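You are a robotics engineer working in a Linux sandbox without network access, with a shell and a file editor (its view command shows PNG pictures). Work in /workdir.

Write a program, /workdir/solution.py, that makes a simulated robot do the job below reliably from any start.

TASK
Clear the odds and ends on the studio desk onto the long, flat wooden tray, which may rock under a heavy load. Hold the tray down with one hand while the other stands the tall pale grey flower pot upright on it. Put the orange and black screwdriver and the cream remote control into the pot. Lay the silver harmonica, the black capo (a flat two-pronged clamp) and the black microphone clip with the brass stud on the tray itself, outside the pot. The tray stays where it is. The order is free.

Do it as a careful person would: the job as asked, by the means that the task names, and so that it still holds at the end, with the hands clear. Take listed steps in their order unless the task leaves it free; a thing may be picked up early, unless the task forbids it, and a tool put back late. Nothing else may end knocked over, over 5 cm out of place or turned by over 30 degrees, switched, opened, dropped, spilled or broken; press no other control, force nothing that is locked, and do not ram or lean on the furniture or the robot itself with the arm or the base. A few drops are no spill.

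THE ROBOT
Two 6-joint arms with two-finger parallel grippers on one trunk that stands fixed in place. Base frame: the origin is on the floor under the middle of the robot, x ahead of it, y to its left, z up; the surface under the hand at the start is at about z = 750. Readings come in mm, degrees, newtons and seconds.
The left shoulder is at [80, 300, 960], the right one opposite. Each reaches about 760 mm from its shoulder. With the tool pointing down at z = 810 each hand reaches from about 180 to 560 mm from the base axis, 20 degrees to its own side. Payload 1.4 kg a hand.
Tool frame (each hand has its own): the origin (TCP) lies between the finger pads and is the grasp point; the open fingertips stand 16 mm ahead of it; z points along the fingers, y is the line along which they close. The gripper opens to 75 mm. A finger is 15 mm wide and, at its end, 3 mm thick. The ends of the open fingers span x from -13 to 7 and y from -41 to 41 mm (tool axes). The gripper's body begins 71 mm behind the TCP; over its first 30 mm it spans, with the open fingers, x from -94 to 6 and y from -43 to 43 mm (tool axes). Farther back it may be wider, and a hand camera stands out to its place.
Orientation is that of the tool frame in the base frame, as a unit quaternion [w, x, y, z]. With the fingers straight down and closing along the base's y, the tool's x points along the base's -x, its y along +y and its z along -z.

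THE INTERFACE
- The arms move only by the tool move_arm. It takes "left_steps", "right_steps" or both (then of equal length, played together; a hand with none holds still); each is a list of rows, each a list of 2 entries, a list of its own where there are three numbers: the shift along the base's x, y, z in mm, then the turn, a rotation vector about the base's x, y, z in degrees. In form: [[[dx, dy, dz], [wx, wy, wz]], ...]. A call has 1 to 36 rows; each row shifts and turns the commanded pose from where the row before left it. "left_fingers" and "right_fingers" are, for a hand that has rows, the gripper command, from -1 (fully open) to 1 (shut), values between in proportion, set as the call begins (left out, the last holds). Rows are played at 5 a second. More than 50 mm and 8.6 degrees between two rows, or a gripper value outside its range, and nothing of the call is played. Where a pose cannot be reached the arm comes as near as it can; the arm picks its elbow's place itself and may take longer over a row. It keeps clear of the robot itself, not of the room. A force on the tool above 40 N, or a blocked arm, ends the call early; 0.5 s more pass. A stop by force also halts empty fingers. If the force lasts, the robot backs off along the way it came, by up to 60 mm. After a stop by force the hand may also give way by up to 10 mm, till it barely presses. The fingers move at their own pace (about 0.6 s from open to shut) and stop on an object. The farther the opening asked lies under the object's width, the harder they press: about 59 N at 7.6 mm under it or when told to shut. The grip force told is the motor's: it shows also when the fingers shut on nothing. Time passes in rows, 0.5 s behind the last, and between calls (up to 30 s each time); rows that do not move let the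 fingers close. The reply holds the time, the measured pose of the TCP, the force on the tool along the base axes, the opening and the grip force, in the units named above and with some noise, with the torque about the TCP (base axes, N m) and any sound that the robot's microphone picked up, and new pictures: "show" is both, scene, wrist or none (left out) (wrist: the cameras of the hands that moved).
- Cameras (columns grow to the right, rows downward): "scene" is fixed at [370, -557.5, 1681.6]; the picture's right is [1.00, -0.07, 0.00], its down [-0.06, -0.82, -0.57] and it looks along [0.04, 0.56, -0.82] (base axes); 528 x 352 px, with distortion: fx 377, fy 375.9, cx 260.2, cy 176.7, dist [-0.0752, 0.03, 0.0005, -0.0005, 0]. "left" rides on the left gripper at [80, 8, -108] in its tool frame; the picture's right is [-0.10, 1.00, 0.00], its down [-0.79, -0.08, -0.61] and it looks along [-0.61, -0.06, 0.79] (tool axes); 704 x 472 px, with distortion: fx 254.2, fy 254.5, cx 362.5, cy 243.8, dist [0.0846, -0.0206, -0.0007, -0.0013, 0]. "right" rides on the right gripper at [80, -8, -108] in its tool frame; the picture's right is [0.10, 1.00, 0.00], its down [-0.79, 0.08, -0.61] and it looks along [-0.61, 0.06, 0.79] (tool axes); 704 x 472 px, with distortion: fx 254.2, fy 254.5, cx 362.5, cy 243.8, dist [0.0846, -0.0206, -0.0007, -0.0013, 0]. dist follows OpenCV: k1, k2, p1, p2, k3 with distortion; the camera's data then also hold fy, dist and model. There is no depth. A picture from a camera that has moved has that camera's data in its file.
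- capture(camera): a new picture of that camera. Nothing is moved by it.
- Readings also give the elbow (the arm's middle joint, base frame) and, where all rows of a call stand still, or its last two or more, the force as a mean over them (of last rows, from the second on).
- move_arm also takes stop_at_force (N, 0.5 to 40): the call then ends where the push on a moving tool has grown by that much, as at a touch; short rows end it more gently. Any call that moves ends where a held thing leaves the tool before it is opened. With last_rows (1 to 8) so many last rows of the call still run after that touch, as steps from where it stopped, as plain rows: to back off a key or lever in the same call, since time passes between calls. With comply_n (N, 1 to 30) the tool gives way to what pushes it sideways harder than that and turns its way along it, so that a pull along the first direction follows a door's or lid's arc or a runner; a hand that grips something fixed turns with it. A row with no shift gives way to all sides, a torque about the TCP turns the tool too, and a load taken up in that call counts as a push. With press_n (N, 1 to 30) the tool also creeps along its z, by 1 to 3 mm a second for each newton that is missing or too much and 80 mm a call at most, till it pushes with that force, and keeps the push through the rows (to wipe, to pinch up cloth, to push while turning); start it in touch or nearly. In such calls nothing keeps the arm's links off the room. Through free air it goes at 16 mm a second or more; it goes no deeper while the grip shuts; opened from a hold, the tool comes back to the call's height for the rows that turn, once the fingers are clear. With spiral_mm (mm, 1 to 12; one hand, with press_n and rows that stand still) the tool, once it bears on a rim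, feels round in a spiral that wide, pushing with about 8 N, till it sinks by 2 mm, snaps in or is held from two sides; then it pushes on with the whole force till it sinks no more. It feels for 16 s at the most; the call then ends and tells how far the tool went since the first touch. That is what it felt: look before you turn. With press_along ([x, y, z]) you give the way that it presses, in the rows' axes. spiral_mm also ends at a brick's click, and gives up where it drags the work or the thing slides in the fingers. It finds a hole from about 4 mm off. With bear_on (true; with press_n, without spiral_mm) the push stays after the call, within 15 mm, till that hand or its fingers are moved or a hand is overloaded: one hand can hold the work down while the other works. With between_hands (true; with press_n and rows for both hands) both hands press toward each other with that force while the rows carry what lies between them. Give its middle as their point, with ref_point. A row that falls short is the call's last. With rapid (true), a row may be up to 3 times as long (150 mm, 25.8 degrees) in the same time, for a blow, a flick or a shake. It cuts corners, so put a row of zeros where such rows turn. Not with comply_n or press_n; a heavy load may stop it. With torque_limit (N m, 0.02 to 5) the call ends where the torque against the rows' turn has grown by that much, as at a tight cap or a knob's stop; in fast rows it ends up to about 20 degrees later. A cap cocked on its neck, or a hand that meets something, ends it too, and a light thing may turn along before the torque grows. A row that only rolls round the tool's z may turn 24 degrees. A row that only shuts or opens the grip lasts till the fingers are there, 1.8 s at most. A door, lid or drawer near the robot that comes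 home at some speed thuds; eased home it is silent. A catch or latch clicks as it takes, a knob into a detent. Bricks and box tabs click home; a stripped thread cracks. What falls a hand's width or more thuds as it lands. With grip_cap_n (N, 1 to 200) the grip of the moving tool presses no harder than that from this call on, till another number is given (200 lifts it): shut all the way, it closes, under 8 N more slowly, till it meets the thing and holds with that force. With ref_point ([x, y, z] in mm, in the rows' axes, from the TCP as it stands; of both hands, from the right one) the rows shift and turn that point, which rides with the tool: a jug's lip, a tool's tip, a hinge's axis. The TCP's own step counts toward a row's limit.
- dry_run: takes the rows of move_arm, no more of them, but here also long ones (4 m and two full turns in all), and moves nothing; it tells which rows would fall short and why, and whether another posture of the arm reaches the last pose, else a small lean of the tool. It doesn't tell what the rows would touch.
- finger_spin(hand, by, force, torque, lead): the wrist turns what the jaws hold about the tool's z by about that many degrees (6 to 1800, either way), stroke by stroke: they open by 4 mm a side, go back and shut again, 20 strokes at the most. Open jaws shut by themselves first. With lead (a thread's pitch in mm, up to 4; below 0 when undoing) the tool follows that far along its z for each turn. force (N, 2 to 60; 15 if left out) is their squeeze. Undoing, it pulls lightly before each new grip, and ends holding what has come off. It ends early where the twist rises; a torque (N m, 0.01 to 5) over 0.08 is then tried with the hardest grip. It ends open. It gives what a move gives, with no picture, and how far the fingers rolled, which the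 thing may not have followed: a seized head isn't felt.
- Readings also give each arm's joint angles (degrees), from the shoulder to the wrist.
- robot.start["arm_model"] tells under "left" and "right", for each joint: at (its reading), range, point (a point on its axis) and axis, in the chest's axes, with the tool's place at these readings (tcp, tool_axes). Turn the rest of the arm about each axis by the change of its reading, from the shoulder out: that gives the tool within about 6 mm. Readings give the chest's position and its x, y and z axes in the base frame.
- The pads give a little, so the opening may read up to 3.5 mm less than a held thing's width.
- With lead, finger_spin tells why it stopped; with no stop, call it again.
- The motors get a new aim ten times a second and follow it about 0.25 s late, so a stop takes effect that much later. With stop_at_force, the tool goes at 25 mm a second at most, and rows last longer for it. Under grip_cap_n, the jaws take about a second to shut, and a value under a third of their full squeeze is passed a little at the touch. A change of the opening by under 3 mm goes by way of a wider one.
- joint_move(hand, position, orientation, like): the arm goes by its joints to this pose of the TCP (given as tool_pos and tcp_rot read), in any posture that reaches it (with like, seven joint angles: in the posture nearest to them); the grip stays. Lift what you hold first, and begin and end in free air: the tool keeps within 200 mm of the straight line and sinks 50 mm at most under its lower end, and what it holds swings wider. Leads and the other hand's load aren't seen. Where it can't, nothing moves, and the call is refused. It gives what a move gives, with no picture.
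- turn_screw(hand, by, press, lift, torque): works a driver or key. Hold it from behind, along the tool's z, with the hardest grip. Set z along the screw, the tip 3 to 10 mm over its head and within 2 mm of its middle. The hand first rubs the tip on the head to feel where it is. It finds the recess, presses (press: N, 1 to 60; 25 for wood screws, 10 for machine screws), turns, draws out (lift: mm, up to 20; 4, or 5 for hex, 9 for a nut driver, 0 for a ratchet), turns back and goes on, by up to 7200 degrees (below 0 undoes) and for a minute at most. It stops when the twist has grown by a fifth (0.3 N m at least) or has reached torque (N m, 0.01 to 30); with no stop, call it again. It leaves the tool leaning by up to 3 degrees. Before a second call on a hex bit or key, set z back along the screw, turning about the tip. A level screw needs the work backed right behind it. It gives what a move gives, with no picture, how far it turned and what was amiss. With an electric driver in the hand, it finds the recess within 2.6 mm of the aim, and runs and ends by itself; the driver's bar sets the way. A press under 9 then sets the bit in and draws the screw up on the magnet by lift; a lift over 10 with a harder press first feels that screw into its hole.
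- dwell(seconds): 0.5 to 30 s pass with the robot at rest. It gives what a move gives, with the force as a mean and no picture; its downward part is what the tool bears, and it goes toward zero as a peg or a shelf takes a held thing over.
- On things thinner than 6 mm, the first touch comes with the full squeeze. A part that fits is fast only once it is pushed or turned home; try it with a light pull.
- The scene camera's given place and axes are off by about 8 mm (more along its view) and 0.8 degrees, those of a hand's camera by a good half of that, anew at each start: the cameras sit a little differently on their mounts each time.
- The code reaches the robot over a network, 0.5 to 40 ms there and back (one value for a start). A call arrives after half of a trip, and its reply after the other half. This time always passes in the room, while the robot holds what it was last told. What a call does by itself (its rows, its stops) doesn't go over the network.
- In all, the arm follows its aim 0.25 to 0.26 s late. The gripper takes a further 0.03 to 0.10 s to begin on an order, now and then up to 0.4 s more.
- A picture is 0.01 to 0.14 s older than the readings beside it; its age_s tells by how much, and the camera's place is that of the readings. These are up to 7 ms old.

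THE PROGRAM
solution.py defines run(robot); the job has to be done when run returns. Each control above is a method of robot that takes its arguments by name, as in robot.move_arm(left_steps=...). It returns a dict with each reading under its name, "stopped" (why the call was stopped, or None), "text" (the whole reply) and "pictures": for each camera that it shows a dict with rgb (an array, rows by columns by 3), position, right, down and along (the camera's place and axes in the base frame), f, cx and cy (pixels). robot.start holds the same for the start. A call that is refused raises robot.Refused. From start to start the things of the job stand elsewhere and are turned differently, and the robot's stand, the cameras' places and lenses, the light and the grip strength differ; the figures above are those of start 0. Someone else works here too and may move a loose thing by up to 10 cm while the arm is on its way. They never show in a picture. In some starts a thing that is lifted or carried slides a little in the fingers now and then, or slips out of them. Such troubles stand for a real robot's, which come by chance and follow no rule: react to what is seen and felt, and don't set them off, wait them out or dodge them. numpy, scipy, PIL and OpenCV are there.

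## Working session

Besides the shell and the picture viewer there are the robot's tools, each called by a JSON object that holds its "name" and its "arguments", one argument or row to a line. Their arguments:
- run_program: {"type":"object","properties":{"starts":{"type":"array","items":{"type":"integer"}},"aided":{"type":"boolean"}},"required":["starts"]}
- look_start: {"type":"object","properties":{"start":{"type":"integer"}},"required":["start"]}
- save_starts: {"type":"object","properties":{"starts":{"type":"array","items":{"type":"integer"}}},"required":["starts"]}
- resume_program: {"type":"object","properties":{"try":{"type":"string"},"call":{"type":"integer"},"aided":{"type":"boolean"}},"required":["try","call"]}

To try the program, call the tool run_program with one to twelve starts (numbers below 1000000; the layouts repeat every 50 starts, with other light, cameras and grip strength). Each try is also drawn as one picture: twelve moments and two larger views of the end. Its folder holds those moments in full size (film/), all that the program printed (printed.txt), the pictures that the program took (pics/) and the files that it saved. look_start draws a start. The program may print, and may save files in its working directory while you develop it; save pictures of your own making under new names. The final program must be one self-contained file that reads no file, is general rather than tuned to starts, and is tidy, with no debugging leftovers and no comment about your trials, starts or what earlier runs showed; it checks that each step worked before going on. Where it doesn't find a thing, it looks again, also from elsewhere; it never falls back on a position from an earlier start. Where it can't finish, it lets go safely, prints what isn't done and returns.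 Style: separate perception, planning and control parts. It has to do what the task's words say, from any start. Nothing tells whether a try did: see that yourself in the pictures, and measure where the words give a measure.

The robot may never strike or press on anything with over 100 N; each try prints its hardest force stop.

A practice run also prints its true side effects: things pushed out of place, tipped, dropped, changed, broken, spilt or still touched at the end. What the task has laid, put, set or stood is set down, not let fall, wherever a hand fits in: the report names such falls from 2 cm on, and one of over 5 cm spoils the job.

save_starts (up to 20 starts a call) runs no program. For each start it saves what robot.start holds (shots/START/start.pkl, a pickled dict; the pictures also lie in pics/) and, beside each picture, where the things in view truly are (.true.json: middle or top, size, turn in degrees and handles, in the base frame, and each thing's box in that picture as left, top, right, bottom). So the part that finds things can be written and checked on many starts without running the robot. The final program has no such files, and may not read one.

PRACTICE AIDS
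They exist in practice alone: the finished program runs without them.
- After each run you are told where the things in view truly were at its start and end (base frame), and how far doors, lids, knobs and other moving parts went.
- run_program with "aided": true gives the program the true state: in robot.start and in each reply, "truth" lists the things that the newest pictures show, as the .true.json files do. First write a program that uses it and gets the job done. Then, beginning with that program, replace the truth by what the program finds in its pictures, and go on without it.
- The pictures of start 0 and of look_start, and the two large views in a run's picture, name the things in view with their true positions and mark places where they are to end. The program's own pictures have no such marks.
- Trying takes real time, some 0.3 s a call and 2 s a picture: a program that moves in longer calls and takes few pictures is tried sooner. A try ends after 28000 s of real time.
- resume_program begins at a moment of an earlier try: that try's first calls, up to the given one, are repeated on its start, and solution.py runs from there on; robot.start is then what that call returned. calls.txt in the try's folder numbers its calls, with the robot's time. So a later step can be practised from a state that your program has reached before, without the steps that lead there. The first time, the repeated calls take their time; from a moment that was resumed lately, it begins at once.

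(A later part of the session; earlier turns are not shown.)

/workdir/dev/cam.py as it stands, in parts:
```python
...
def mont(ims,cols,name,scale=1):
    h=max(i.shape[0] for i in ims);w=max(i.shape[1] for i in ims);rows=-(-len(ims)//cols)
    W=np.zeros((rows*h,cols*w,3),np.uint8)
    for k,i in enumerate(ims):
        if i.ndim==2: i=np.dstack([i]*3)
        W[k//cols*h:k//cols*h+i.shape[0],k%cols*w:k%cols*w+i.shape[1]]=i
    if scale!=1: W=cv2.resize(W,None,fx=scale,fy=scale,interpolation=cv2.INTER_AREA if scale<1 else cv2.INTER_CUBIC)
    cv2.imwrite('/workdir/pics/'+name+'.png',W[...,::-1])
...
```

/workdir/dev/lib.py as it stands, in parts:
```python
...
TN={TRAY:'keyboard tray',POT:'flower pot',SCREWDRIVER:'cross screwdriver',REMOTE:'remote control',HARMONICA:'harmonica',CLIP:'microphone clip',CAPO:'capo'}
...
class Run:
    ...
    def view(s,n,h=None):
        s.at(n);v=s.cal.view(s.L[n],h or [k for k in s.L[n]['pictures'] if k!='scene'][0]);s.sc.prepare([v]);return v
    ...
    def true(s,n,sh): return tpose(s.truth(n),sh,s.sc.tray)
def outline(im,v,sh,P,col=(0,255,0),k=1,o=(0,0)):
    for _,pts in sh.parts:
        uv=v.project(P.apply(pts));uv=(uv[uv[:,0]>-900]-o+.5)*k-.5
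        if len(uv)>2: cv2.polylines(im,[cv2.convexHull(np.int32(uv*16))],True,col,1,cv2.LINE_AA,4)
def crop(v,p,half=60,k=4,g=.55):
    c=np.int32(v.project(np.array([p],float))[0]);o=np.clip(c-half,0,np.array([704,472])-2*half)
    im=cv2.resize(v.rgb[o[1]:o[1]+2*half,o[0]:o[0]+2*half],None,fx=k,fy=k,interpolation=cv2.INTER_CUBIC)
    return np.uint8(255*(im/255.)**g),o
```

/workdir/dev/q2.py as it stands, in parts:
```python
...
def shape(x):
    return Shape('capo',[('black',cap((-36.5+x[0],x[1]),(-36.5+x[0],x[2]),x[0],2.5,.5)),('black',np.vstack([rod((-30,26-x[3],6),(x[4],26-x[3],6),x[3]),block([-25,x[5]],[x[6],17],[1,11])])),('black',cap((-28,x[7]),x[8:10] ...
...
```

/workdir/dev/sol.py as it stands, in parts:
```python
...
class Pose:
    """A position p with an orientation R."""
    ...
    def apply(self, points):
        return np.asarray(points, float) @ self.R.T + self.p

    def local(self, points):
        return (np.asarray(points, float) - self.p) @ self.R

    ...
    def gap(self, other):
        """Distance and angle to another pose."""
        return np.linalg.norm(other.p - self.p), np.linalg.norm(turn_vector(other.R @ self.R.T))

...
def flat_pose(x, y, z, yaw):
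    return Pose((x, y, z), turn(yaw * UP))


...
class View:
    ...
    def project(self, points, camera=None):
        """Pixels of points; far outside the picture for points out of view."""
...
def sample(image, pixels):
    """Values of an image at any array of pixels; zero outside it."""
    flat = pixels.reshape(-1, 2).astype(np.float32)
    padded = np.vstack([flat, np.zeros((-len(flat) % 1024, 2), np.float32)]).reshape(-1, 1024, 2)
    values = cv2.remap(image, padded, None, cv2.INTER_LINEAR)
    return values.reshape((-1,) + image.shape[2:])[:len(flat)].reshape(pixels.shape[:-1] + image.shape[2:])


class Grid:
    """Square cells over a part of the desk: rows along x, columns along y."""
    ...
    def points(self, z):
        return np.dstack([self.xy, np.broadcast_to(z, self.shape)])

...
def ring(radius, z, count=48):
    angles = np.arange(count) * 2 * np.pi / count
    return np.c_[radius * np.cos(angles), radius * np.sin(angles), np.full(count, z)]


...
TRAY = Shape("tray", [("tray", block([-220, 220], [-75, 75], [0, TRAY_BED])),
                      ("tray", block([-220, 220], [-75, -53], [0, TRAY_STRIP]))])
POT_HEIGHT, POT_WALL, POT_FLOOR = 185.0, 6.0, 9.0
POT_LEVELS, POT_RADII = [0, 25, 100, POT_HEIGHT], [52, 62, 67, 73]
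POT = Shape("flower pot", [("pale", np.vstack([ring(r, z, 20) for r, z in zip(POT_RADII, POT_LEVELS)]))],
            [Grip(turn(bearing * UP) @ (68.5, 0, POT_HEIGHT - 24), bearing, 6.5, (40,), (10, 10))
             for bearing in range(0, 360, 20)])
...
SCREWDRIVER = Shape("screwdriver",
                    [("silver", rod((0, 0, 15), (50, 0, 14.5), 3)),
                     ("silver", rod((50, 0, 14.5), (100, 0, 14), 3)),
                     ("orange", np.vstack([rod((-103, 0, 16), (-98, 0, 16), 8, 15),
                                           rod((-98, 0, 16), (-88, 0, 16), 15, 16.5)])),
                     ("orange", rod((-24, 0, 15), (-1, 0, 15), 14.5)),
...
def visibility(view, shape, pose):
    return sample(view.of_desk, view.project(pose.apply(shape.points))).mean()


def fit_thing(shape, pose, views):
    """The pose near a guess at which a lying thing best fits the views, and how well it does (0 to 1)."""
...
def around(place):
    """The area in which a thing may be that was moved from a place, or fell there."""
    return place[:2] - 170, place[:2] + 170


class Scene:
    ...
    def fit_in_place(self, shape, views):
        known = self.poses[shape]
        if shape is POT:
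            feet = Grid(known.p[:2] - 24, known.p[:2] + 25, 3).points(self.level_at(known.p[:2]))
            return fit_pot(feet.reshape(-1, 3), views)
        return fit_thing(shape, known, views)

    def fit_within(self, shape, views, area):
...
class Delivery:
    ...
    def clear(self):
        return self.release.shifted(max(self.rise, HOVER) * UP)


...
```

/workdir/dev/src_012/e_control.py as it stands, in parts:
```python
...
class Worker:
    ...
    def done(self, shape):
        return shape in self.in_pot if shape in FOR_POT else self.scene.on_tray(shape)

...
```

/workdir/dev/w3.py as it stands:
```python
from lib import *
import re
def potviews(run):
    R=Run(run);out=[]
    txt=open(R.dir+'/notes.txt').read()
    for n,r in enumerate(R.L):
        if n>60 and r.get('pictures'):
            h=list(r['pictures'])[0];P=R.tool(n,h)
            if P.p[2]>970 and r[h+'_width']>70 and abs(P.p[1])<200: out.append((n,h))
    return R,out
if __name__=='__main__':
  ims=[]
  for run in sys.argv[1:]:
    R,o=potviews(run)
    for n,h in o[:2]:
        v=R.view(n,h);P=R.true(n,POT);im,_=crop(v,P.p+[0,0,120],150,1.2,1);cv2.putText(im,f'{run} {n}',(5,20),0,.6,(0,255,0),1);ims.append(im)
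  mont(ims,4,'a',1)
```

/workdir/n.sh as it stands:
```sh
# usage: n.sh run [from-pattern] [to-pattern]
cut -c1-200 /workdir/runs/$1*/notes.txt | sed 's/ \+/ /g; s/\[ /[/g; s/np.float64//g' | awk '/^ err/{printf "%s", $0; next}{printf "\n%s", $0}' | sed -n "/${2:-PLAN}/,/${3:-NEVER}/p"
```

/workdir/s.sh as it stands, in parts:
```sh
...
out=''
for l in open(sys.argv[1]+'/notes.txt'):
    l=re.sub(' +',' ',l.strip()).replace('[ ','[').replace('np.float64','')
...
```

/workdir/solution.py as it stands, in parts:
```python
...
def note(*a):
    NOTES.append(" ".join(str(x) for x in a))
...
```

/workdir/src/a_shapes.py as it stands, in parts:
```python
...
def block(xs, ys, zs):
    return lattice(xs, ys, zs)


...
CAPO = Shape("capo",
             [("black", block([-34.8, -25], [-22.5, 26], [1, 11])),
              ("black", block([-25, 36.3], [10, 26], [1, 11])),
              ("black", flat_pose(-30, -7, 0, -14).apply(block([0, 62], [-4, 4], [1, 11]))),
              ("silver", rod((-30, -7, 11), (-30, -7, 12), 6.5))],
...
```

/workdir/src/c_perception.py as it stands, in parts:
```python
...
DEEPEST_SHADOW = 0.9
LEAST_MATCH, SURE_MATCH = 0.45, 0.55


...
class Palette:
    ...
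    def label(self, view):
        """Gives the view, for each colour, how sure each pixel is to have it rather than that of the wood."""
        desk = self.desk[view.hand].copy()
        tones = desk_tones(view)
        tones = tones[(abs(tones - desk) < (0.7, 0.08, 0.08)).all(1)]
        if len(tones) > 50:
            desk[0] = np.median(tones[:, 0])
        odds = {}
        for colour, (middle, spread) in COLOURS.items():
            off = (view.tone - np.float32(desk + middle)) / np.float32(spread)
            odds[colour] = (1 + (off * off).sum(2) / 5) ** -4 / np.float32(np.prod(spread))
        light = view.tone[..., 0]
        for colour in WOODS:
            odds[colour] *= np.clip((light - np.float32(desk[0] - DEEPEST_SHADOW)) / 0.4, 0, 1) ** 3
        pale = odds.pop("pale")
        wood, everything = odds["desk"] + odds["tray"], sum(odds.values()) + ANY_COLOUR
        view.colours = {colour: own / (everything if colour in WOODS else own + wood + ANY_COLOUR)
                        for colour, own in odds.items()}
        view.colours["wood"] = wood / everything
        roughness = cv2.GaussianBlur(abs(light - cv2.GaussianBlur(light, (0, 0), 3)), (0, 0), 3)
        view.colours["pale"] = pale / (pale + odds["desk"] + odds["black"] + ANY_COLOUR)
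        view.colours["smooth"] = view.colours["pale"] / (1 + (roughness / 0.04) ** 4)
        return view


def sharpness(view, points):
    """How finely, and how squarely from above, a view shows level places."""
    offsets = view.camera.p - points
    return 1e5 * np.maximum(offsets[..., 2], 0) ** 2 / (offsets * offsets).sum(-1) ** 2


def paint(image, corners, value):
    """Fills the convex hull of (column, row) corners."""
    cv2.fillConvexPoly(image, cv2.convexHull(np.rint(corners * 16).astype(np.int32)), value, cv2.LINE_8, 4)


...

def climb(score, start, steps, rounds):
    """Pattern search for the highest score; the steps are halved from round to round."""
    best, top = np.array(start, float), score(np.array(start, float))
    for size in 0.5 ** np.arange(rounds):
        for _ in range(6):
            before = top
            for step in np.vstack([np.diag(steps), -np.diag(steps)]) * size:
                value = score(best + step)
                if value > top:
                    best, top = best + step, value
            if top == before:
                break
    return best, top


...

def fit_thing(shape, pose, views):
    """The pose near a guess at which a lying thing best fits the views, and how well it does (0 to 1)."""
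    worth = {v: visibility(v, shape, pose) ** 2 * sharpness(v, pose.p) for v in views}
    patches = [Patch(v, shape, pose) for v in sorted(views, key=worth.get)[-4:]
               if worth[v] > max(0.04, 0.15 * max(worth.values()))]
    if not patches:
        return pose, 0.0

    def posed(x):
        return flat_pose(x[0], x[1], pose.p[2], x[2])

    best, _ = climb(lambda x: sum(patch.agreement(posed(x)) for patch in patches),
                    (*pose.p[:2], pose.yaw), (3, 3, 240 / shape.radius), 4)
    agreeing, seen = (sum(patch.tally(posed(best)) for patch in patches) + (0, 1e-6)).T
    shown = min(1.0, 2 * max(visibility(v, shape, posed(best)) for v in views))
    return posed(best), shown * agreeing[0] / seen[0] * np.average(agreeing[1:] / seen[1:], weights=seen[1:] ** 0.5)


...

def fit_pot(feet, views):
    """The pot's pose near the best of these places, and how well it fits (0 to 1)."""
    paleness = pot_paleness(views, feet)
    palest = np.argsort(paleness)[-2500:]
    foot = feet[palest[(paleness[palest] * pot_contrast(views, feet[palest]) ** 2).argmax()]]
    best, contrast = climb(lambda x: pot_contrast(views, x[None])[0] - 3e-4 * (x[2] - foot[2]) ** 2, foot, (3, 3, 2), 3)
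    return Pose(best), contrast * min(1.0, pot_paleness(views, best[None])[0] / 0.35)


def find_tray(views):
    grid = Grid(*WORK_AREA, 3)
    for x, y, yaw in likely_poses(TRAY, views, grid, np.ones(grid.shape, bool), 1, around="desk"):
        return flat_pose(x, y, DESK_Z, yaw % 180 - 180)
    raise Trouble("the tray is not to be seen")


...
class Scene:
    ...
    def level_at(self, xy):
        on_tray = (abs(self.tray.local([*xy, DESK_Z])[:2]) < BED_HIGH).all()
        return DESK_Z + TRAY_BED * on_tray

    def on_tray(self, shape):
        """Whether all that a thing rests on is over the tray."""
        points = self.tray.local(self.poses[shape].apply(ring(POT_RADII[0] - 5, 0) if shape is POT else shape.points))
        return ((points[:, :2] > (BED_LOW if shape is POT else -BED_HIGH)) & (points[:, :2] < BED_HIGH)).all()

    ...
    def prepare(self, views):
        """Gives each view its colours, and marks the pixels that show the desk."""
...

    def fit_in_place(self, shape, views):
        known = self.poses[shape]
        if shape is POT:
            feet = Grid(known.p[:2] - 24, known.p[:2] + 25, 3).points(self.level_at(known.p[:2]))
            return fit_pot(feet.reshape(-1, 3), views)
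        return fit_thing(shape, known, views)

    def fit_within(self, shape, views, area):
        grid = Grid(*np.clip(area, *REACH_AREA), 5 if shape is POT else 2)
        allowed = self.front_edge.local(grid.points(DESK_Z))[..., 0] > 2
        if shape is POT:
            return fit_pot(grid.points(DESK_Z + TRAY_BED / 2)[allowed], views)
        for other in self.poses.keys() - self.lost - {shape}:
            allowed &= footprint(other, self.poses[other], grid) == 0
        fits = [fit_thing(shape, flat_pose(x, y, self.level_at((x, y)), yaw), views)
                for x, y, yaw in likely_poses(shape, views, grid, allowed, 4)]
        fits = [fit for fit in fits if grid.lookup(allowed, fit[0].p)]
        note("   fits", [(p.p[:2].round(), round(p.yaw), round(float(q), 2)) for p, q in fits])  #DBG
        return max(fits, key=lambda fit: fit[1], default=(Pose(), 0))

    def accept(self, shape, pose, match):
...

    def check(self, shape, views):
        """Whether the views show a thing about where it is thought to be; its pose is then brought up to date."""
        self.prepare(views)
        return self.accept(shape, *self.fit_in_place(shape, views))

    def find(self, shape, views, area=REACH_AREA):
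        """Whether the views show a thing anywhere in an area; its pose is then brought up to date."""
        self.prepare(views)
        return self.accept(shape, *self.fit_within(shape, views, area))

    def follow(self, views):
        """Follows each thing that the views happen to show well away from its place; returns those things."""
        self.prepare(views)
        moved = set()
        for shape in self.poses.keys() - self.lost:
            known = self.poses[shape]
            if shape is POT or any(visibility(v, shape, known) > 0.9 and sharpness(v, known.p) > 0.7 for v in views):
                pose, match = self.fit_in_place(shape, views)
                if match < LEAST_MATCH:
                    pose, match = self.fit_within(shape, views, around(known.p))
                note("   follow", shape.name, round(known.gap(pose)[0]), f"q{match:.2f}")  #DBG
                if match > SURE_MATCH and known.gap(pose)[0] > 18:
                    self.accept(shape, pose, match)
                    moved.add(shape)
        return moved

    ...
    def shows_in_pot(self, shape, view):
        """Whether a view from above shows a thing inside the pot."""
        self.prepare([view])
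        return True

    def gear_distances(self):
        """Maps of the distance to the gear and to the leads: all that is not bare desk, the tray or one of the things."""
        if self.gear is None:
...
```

```bash
cd /workdir && sed -i "s/r'\\\\1',l,1)/r'\\\\1',l,count=1)/" s.sh; cd dev; cat > w4.py <<'E'
from lib import *
import re
N={s.name[:4]:s for s in TN}
def sights(run):
    """(call, hand, shape, pose, q) of each close check"""
    R=Run(run);out=[];n=0
    for l in open(R.dir+'/notes.txt'):
        m=re.match(r'\s*#(\d+) t\d+ (\w).*pic',l)
        if m: n=int(m[1]);h={'l':'left','r':'right'}[m[2]]
        m=re.match(r'\s*seen (\w{4}).*? \[(.*?)\] (-?\d+) q([\d.]+)',l)
        if m and n>9: out.append((n,h,N[m[1]],flat_pose(*map(float,m[2].split()),int(m[3])),float(m[4])))
    return R,out
def panel(R,n,h,sh,P,q,label=''):
    v=R.view(n,h);d=np.linalg.norm(v.camera.p-P.p);half=int(np.clip(254*(sh.radius+22)/d,30,200));k=170/half
    im,o=crop(v,P.p+[0,0,8],half,k,.7);a=im.copy();outline(a,v,sh,P,(0,255,0),k,o)
    T=R.true(n,sh)
    if abs((T.yaw-P.yaw+180)%360-180)>90: T=T@flat_pose(0,0,0,180)
    outline(a,v,sh,T,(255,0,255),k,o)
    cols=list(dict.fromkeys(c for c,_ in sh.parts))
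    c=np.dstack([v.colours[cols[0]],v.colours['wood'],v.colours[cols[-1]]])*v.of_desk[...,None]
    c=cv2.resize(np.uint8(255*c[o[1]:o[1]+2*half,o[0]:o[0]+2*half]),a.shape[:2])
    cv2.putText(a,f'{label} {n} q{q}',(3,15),0,.5,(255,255,0),1);return [cv2.resize(x,(340,340)) for x in (a,c)]
if __name__=='__main__':
    ims=[]
    for a in sys.argv[1:]:
        run,name,*idx=a.split(':');R,S=sights(run);S=[s for s in S if s[2] is N[name]]
        for i in idx: ims+=panel(R,*S[int(i)],run)
    mont(ims,4,'a',1)
E
python w4.py 013_start1:capo:2:3:4 013_start2:capo:1 013_start2:harm:1 013_start1:harm:1:2 013_start5:micr:2
```

```text
(no output)
```

View /workdir/pics/a.png

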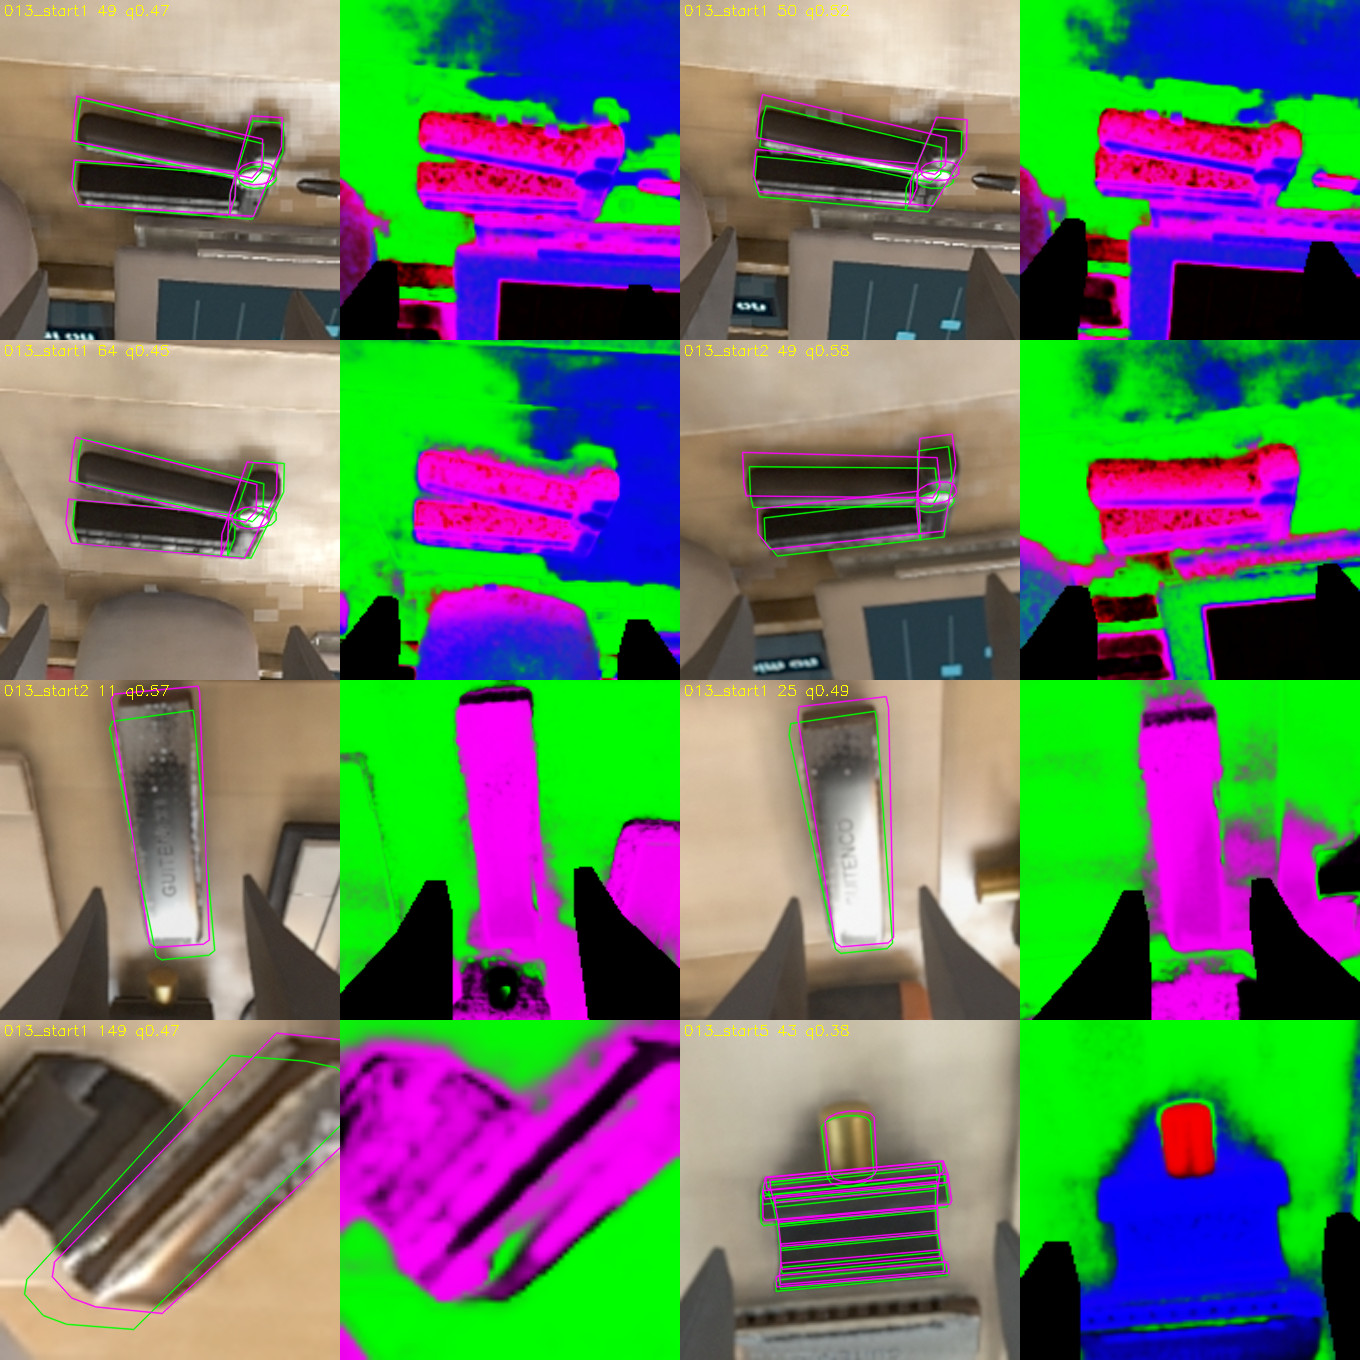

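```bash
cd /workdir/dev && ls ../runs; cat > ev1.py <<'E'
from w4 import *
sol.note=lambda *a:None
def cases(runs,shapes):
    for run in runs:
        R,S=sights(run);done=set()
        for n,h,sh,P,q in S:
            if sh in shapes and (n,sh) not in done and TN[sh] in {t['name'] for t in R.L[n]['truth']}:
                done.add((n,sh));T=R.true(n,sh)
                if abs((T.yaw-P.yaw+180)%360-180)>90: T=T@flat_pose(0,0,0,180)
                R.sc.poses={s:R.true(n,s) for s in TN if s is not TRAY};R.sc.poses[POT]=Pose(R.sc.poses[POT].p)
                v=R.view(n,h)
                if np.linalg.norm(v.camera.p-T.p)<320 and (sh is POT or visibility(v,sh,T)>.5): yield run,n,R,v,sh,T
if __name__=='__main__':
  runs=[os.path.basename(d) for p in sys.argv[1].split(',') for d in sorted(glob.glob('/workdir/runs/'+p+'*'))]
  res={}
  for run,n,R,v,sh,T in cases(runs,[N[a] for a in sys.argv[2:]]):
    P,q=fit_thing(sh,T,[v]);e=T.local(P.p)
    res.setdefault(sh.name,[]).append((run[:3]+'/'+run[9:],n,q,e[0],e[1],(P.yaw-T.yaw+180)%360-180))
  for k,r in res.items():
    a=np.array([x[2:] for x in r]);print(k,len(r),'mean',a.mean(0),'sd',a.std(0),'min',a.min(0),'max',a.max(0))
    print('   worst',[(x[0],x[1],round(float(x[2]),2)) for x in sorted(r,key=lambda x:x[2])[:4]],[(x[0],x[1],round(x[3]),round(x[4])) for x in sorted(r,key=lambda x:-np.hypot(*x[3:5]))[:4]])
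E
python ev1.py 012,013 capo harm micr scre remo
```

```text
003_start3
004_start4
004_start8
004_start9
005_start0
006_start0
007_start0
008_start5
009_start0
010_start0
011_start0
012_start0
013_start1
013_start2
013_start4
013_start5
harmonica 12 mean [0.69 1.71 0.56 0.61] sd [0.09 2.21 1.4  0.99] min [ 0.48 -1.91 -2.48 -1.13] max [0.8  5.6  2.62 2.27]
   worst [('013/1', 25, 0.48), ('013/2', 11, 0.59), ('013/1', 10, 0.6), ('013/2', 26, 0.64)] [('013/2', 11, 6, -1), ('013/2', 10, 5, 1), ('013/1', 25, 4, -1), ('013/2', 26, 3, -2)]
microphone clip 17 mean [ 0.7  -0.14  0.66 -0.05] sd [0.09 1.54 1.1  0.51] min [ 0.4  -2.26 -1.14 -0.8 ] max [0.79 4.49 2.64 0.8 ]
   worst [('013/5', 43, 0.4), ('013/4', 42, 0.58), ('013/2', 30, 0.66), ('013/2', 29, 0.68)] [('013/1', 44, 4, -1), ('013/2', 30, 1, 3), ('012/0', 40, 1, 2), ('013/2', 45, -1, 2)]
capo 19 mean [ 0.64 -1.    3.09 -0.04] sd [0.12 1.46 3.48 0.99] min [ 0.45 -4.48 -4.56 -2.02] max [ 0.83  1.17 10.12  1.34]
   worst [('013/1', 48, 0.45), ('013/1', 64, 0.45), ('013/1', 49, 0.46), ('013/1', 50, 0.53)] [('013/2', 63, -1, 10), ('013/2', 49, 0, 7), ('013/1', 48, 1, 7), ('013/2', 48, 1, 6)]
remote control 10 mean [0.87 0.18 0.33 0.31] sd [0.02 1.22 1.74 0.63] min [ 0.85 -1.36 -2.05 -0.52] max [0.9  2.17 2.71 1.04]
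   worst [('013/4', 99, 0.85), ('013/1', 103, 0.86), ('013/2', 101, 0.86), ('013/1', 102, 0.86)] [('013/4', 98, -1, 3), ('013/4', 99, -1, 2), ('013/5', 101, 2, -2), ('013/5', 102, 1, -2)]
screwdriver 12 mean [ 0.85 -0.13  0.3  -0.53] sd [0.02 0.91 1.31 0.2 ] min [ 0.82 -2.3  -1.88 -0.87] max [ 0.87  0.78  1.81 -0.29]
   worst [('013/2', 123, 0.82), ('013/2', 124, 0.83), ('013/2', 122, 0.83), ('013/1', 125, 0.83)] [('012/0', 113, -2, 2), ('013/2', 125, 1, -2), ('013/4', 120, -1, 1), ('013/5', 125, 1, 1)]
```

```bash
cd /workdir && python - <<'E'
s=open('src/c_perception.py').read()
s=s.replace('''        pale = odds.pop("pale")
''','''        for colour in ("black", "silver"):
            odds[colour] += 20 * np.clip((np.float32(desk[0] - 0.7) - light) / 0.4, 0, 1)
        pale = odds.pop("pale")
''')
open('src/c_perception.py','w').write(s)
s=open('src/a_shapes.py').read()
s=s.replace('''flat_pose(-30, -7, 0, -14).apply(block([0, 62], [-4, 4], [1, 11]))''','''flat_pose(-30, -7, 0, -14).apply(block([0, 62], [-4, 4], [3, 10]))''')
s=s.replace("block([-34.8, -25], [-22.5, 26], [1, 11])","block([-34.8, -25], [-22.5, 26], [3, 10])").replace("block([-25, 36.3], [10, 26], [1, 11])","block([-25, 36.3], [10, 26], [2, 11])")
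open('src/a_shapes.py','w').write(s)
E
cd dev; python ev1.py 012,013 capo harm micr; python w4.py 013_start2:capo:0:2 013_start5:capo:1:2 013_start4:capo:1 012:capo:1
```

```text
harmonica 12 mean [0.7  1.43 0.57 0.61] sd [0.09 2.12 1.38 0.99] min [ 0.5  -1.91 -2.39 -1.13] max [0.82 5.6  2.62 2.27]
   worst [('013/1', 25, 0.5), ('013/2', 11, 0.59), ('013/1', 10, 0.6), ('013/2', 26, 0.65)] [('013/2', 11, 6, -1), ('013/2', 10, 4, 1), ('013/1', 25, 3, -1), ('012/0', 23, 3, 2)]
microphone clip 17 mean [ 0.74 -0.05  0.66  0.  ] sd [0.1  1.51 1.1  0.47] min [ 0.4  -1.88 -1.14 -0.8 ] max [0.8  4.49 2.64 0.8 ]
   worst [('013/5', 43, 0.4), ('013/4', 42, 0.59), ('012/0', 26, 0.72), ('012/0', 25, 0.72)] [('013/1', 44, 4, -1), ('013/2', 30, 1, 3), ('012/0', 40, 1, 2), ('013/2', 45, -1, 2)]
capo 19 mean [ 0.63 -1.17  1.43  0.28] sd [0.11 1.51 2.76 0.73] min [ 0.44 -4.49 -4.18 -1.34] max [0.8  1.1  9.36 1.34]
   worst [('013/1', 64, 0.44), ('013/1', 48, 0.46), ('013/1', 49, 0.48), ('013/4', 61, 0.52)] [('013/2', 63, -2, 9), ('013/4', 61, -4, 2), ('013/1', 151, -2, -4), ('013/2', 48, 1, 4)]
```

View /workdir/pics/a.png

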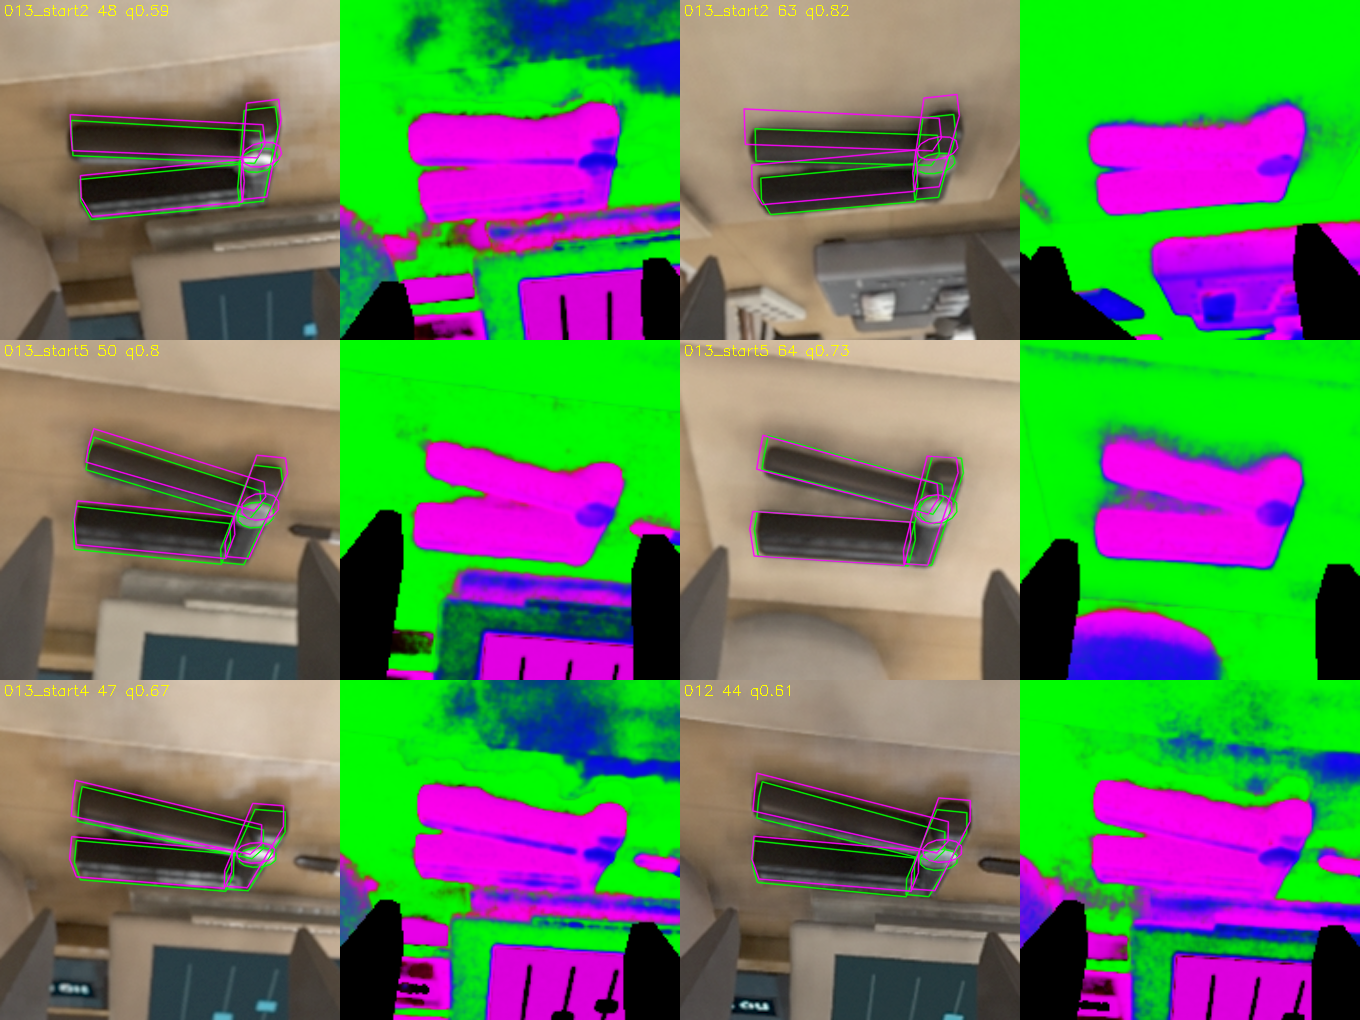

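```bash
cd /workdir && cat runs/013*/notes.txt | grep follow | awk '{g=$(NF-1); q=substr($NF,2); k=$2 (g>18?" far":" near"); a[k]=a[k] " " g ":" q} END{for(k in a) print k, a[k]}' | sed 's/0\././g' | cut -c1-700;  sh n.sh 013_start2 "PLAN screw" "fingers.: 1.0" | cut -c1-140 | head -24; sh n.sh 013_start4 "#107" "#112" | cut -c1-250
```

```text
capo near  4:.47 2:.47 0:.46 4:.59 4:.58 3:.59 2:.67 0:.54 1:.78 5:.80 0:.73
flower near  13:.56 13:.56 18:.34 3:.45 2:.37 3:.66 1:.66 5:.62 1:.60 9:.50 1:.61 8:.54 2:.59 4:.59 4:.59 14:.33 12:.39 7:.39 6:.38 11:.28 5:.70 2:.71 1:.70 3:.64 3:.66 4:.61 2:.75 8:.53 8:.53 2:.36 13:.33 7:.38 6:.65 3:.60 4:.56 2:.52 3:.57 2:.65 3:.57 4:.39 2:.54 1:.52 4:.68 3:.70 2:.57 7:.51 2:.66 8:.48 1:.58
remote near  0:.87 0:.87 1:.87 3:.86 1:.90 1:.90
flower far  117:.38 159:.02 142:.00 212:.25 106:.29 70:.39 168:.29 170:.24 152:.30 152:.25 34:.11 187:.02 119:.03 195:.02 165:.05 167:.02 142:.20 170:.18 144:.10 181:.14 111:.00 111:.00 219:.18 53:.25 72:.32 162:.16 191:.01 30:.46 142:.52 173:.20 19:.49 28:.56 63:.04 77:.04 91:.00 91:.00 77:.22 90:.25 160:.10 172:.10 145:.24 141:.17
microphone near  2:.43 1:.77 0:.74 0:.79 18:.35 2:.67 2:.66 0:.78 2:.62 2:.53 2:.73 1:.72 0:.58 2:.76 0:.73 1:.72 2:.71 1:.74 1:.75 0:.75
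harmonica near  1:.48 5:.80 5:.59 3:.59 5:.67 2:.57 9:.64 11:.80 12:.67 1:.75 1:.71 1:.79 2:.81 0:.81 0:.78 2:.64 3:.60
PLAN screwdriver c0.9 left grip0 op54 [519.2 215. 769.9] z [-0.0, -0.17, -0.98] -> [33. 32. 122.] [412.8 2.5 943.7] [0.94, 0.0, -0.34]
 #121 t275 l n5 {'fingers': -0.44} [401. 42.7 993.3] F [-2.62, 1.66, -0.93] w 53.9 0.1 
 #122 t279 l n16 [517.9 215.5 822.4] F [7.18, -0.19, -1.16] w 53.9 0.1 pic  err [-1.3 0.6 -2.5] 0.5
 follow flower pot 142 q0.20
 follow harmonica 12 q0.67
 seen screwdriver [537. 179. 750.] -90 q0.66 off [-1.4 -14.6 0. ] -1 tilt 0 @ 122
PLAN screwdriver c2.7 left grip0 op54 [537. 247. 770.3] z [0.0, 0.0, -1.0] -> [33. 27. 123.] [412.8 2.5 943.7] [0.97, 0.0, -0.26]
 #123 t282 l n2 [536.8 246.4 828.3] F [-9.06, -0.7, 0.11] w 53.9 0.0 pic  err [-0.2 -0.6 3. ] 0.2
 follow flower pot 170 q0.18
 seen screwdriver [537.4 194. 750. ] -90 q0.84 off [-1.1 0.4 0. ] -1 tilt 0 @ 123
PLAN screwdriver c2.7 left grip0 op54 [537.4 262. 770.3] z [0.0, 0.0, -1.0] -> [33. 27. 123.] [412.8 2.5 943.7] [0.97, 0.0, -0.26]
 #124 t285 l n1 [538.3 262.6 826.5] F [-3.92, -0.02, 1.16] w 53.9 0.1 pic  err [0.9 0.6 1.2] 0.3
 follow flower pot 144 q0.10
 seen screwdriver [537.4 194. 750. ] -90 q0.83 off [-1.1 0.4 0. ] 0 tilt 0 @ 124
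 #125 t288 l n3 [536.7 262. 809.4] F [0.93, 0.01, 1.62] w 53.9 0.1 pic  err [-0.3 -0. -0.9] 0.1
 follow flower pot 181 q0.14
 seen screwdriver [537.4 192.5 750. ] -89 q0.83 off [-1.1 -1.1 0. ] 0 tilt 0 @ 125
 #126 t289 l n3 [535.1 260.1 795. ] F [-5.7, 0.5, 1.0] w 53.9 0.0  err [-1.5 -0.4 -1.3] 0.5
 #127 t291 l n3 [538.2 260.5 785.4] F [-4.0, 0.0, 1.8] w 53.9 0.1  err [1.5 -0. 3.1] 0.1
 #128 t292 l n5 [536.3 260.7 768.6] F [4.4, 0.4, -0.5] w 53.9 0.0  err [-0.3 0.2 -0.7] 0.2
 #129 t294 l n5 {'fingers': 1.0} [536.6 260.1 767.3] F [0.94, 0.3, 1.63] w 32.4 51.4 
 #107 t247 l n1 [278.6 290.7 964.8] F [0.44, -0.38, -0.04] w 75.1 0.1 pic 
 follow flower pot 30 q0.46
 #108 t250 r n11 [515. 13.8 940. ] F [6.0, 4.7, 1.0] w 33.3 53.8  err [-4.1 -1.2 -0.7] 0.3
 #109 t251 r n10 {'t_force': 6.0} [514.1 13.2 936.9] F [-0.2, 0.0, -0.4] w 33.3 53.4 stopped in row 2 (right hand): the force on the tool changed by as much as was asked; the commanded pose now l err [-5. -1.9 46.1] 0.7
 #110 t252 r n1 [514.1 13.2 936.8] F [-0.15, 0.23, 0.01] w 33.3 53.9 pic 
 peek true-model [-2.7 0.5 -4.5] yaw 0 tilt 55 54 foot 844.0 849 @ 110
 #111 t254 r n5 {'fingers': -0.21} [514. 12.8 936.6] F [-1.59, -0.91, -0.42] w 45.5 0.1 
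 #112 t258 r n14 [521.5 14.9 1073.5] F [-10.1, -6.3, -6.6] w 45.5 0.1  err [2.4 -0.2 6.7] 1.2
```

```bash
cd /workdir && grep -B3 "follow flower pot 142 q0.52\|follow flower pot 30 q0.46\|follow flower pot 19 q0.49\|follow flower pot 70 q0.39" runs/013*/notes.txt | grep "#\|pot" | cut -c1-120
```

```text
runs/013_start1/notes.txt-  #50 t132 r n2  [549.8 -85.8 806.5] F [-0.55, 0.57, 2.13] w 74.9 0.0 pic 
runs/013_start1/notes.txt:   follow flower pot 70 q0.39
runs/013_start4/notes.txt-  #106 t246 r n23  [ 521.8   16.6 1067.2] F [-4.2, -4.4, -3.2] w 33.3 54.3  
runs/013_start4/notes.txt-  #107 t247 l n1  [278.6 290.7 964.8] F [0.44, -0.38, -0.04] w 75.1 0.1 pic 
runs/013_start4/notes.txt:   follow flower pot 30 q0.46
runs/013_start4/notes.txt-  #118 t273 l n5 {'fingers': -0.44} [483.1  47.4 993.1] F [-4.35, 1.98, -1.63] w 54.0 0.0  
runs/013_start4/notes.txt-  #119 t277 l n16  [616.5 211.8 826.4] F [-10.51, -0.24, -0.23] w 54.0 0.1 pic 
runs/013_start4/notes.txt:   follow flower pot 142 q0.52
runs/013_start4/notes.txt-  #128 t299 l n42  [ 522.4    8.  1150.8] F [-5.4, 5.5, -5.8] w 33.4 53.8  
runs/013_start4/notes.txt-  #129 t300 r n1  [ 277.  -289.   960.8] F [1.46, -0.14, -0.15] w 74.9 0.1 pic 
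runs/013_start4/notes.txt:   follow flower pot 19 q0.49
```

```bash
cd /workdir/dev && cat > w5.py <<'E'
from lib import *
sol.note=lambda *a:None
ims=[]
for a in sys.argv[1:]:
    run,n=a.split(':');n=int(n);R=Run(run);T=R.true(n,POT);R.sc.poses={POT:Pose(T.p)};v=R.view(n)
    P,q=R.sc.fit_within(POT,[v],around(T.p));im=v.rgb.copy()
    for X,c in ((P,(0,255,0)),(T,(255,0,255))):
        outline(im,v,POT,X,c)
        for u in v.project(X.p+ring(73,185)): cv2.circle(im,np.int32(u),1,c,-1)
    print(a,P.p-T.p,q,R.sc.fit_in_place(POT,[v])[1]);ims.append(im)
mont(ims,2,'a',.85)
E
python w5.py 013_start4:119 013_start4:107 013_start1:50 013_start4:94
```

```text
013_start4:119 [ 20.  166.5  -2. ] 0.36661366303421683 0.0
013_start4:107 [ 17.75 -20.    -2.  ] 0.4682077197871506 0.46334663760728395
013_start1:50 [-47.75  50.     3.  ] 0.3593368281557635 0.25662886912095484
013_start4:94 [23.5  29.25 -2.  ] 0.4845613661276948 0.4882439128124796
```

View /workdir/pics/a.png

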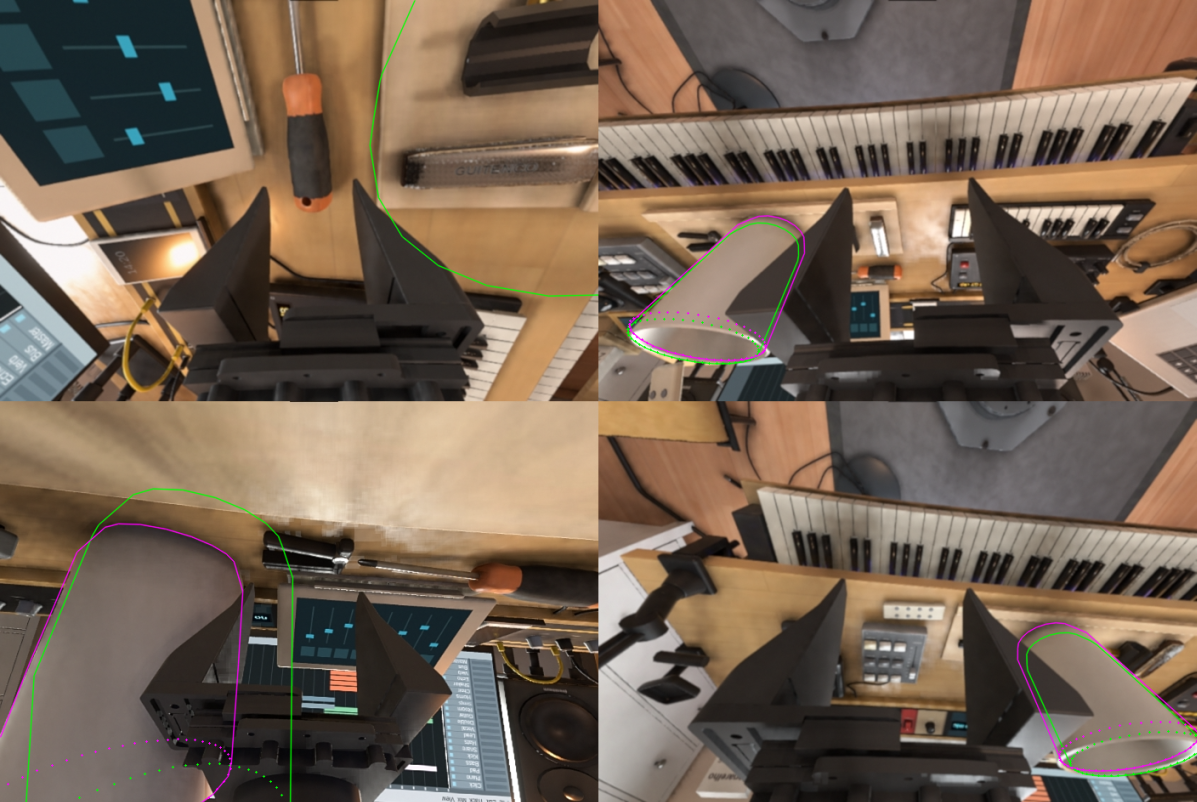

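```bash
cd /workdir && python - <<'E'
s=open('src/c_perception.py').read()
s=s.replace('''def climb(score, start, steps, rounds):
    """Pattern search for the highest score; the steps are halved from round to round."""''','''def climb(score, start, steps, strides):
    """Pattern search for the highest score: up to so many strides with these steps, then with ever finer ones."""''')
s=s.replace('''    for size in 0.5 ** np.arange(rounds):
        for _ in range(6):''','''    for size in (1, 0.5, 0.25, 0.125):
        for _ in range(strides):''')
s=s.replace("def fit_thing(shape, pose, views):","def fit_thing(shape, pose, views, strides=6):").replace("(3, 3, 240 / shape.radius), 4)","(3, 3, 240 / shape.radius), strides)")
s=s.replace("def fit_pot(feet, views):","def fit_pot(feet, views, strides=6):").replace("- 3e-4 * (x[2] - foot[2]) ** 2, foot, (3, 3, 2), 3)","- 3e-4 * (x[2] - foot[2]) ** 2,\n                           foot, (3, 3, 2), strides)")
s=s.replace('''def fit_thing(''','''def shows_well(view, shape, pose):
    if shape is POT:
        return sample(view.clear, view.project(pose.p + ring(POT_RADII[-1], POT_HEIGHT))).mean() > 0.4
    return visibility(view, shape, pose) > 0.9 and sharpness(view, pose.p) > 0.7


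def fit_thing(''')
s=s.replace('''def find_tray(views):''','''def pot_contents(view, pose):
    """The shares of the pot's mouth in which a view from above shows orange, and edges other than the pot's own."""
    mouth, bare = np.zeros(view.clear.shape, np.uint8), np.ones(view.clear.shape, np.uint8)
    opening = view.project(pose.p + ring(POT_RADII[-1] - POT_WALL - 6, POT_HEIGHT))
    paint(mouth, opening[opening[:, 0] > -900], 1)
    for radius, value in ((56, 0), (32, 1)):
        paint(bare, view.project(pose.p + ring(radius, POT_FLOOR)), value)
    inside, light = mouth * view.clear, view.tone[..., 0]
    edges = abs(cv2.GaussianBlur(light, (0, 0), 1) - cv2.GaussianBlur(light, (0, 0), 3)) > 0.04
    return [(inside * values).sum() / (inside.sum() + 1) for values in (view.colours["orange"] > 0.5, edges * bare)]


def find_tray(views):''')
i=s.index("    def fit_in_place");j=s.index("    def fit_within")
s=s[:i]+'''    def fit_in_place(self, shape, views, strides=6):
        known = self.poses[shape]
        if shape is POT:
            feet = Grid(known.p[:2] - 4 * strides, known.p[:2] + 4 * strides + 1, 4).points(self.level_at(known.p[:2]))
            return fit_pot(feet.reshape(-1, 3), views, strides)
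        return fit_thing(shape, known, views, strides)

'''+s[j:]
i=s.index("    def check(self");j=s.index("    def find(self")
s=s[:i]+'''    def check(self, shape, views):
        """Whether the views show a thing at or near its place; its pose is then brought up to date."""
        self.prepare(views)
        pose, match = self.fit_in_place(shape, views)
        fits = [(pose, match + EXPECTATION)]
        if match < 0.7:
            fits.append(self.fit_within(shape, views, around(self.poses[shape].p)))
        return self.accept(shape, *max(fits, key=lambda fit: fit[1]))

'''+s[j:]
i=s.index("            if shape is POT or any(visibility");j=s.index("        return moved")
s=s[:i]+'''            good = [view for view in views if shows_well(view, shape, known)]
            match_here = self.fit_in_place(shape, good, strides=1)[1] if good else 1.0
            if match_here < SURE_MATCH:
                pose, match = self.fit_within(shape, good, around(known.p))
                note("   follow", shape.name, round(known.gap(pose)[0]), f"q{match_here:.2f}/{match:.2f}")  #DBG
                if match > max(SURE_MATCH, match_here + EXPECTATION):
                    self.accept(shape, pose, match)
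                    moved.add(shape)
'''+s[j:]
s=s.replace('''        self.prepare([view])
        return True
''','''        self.prepare([view])
        orange, edges = pot_contents(view, self.fit_in_place(POT, [view], strides=2)[0])
        note("   inpot", f"{orange:.4f} {edges:.4f}")  #DBG
        return orange > 0.004 if shape is SCREWDRIVER else edges > 0.003
''')
s=s.replace("LEAST_MATCH, SURE_MATCH = 0.45, 0.55","LEAST_MATCH, SURE_MATCH = 0.45, 0.5\nEXPECTATION = 0.13      # what a match gains by being where the thing is thought to be")
s=s.replace("if shape is POT else shape.points))","if shape is POT else 0.9 * shape.outline))")
open('src/c_perception.py','w').write(s)
E
cd dev; cat > ev2.py <<'E'
from w3 import *
sol.note=lambda *a:None
for p in sys.argv[1].split(','):
  for d in sorted(glob.glob('/workdir/runs/'+p+'*')):
    R,o=potviews(os.path.basename(d));out=os.path.basename(d)
    for n,h in o:
        R.sc.poses={POT:Pose(R.true(n,POT).p)};v=R.view(n,h);P,q=R.sc.fit_in_place(POT,[v],2)
        out+=f' | {n} q{q:.2f} '+' '.join(f'{1000*x:.1f}' for x in pot_contents(v,P))
    print(out)
E
python ev2.py 013
```

```text
013_start1 | 119 q0.58 0.0 71.9 | 121 q0.58 0.0 75.9 | 143 q0.55 42.6 163.0 | 146 q0.60 19.0 153.8
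013_start2 | 119 q0.62 0.0 64.8 | 142 q0.72 35.5 154.8
013_start4 | 116 q0.58 0.0 62.0 | 137 q0.57 76.8 165.5
013_start5 | 119 q0.69 0.0 63.7 | 121 q0.69 0.0 64.2 | 143 q0.70 30.0 138.6
```

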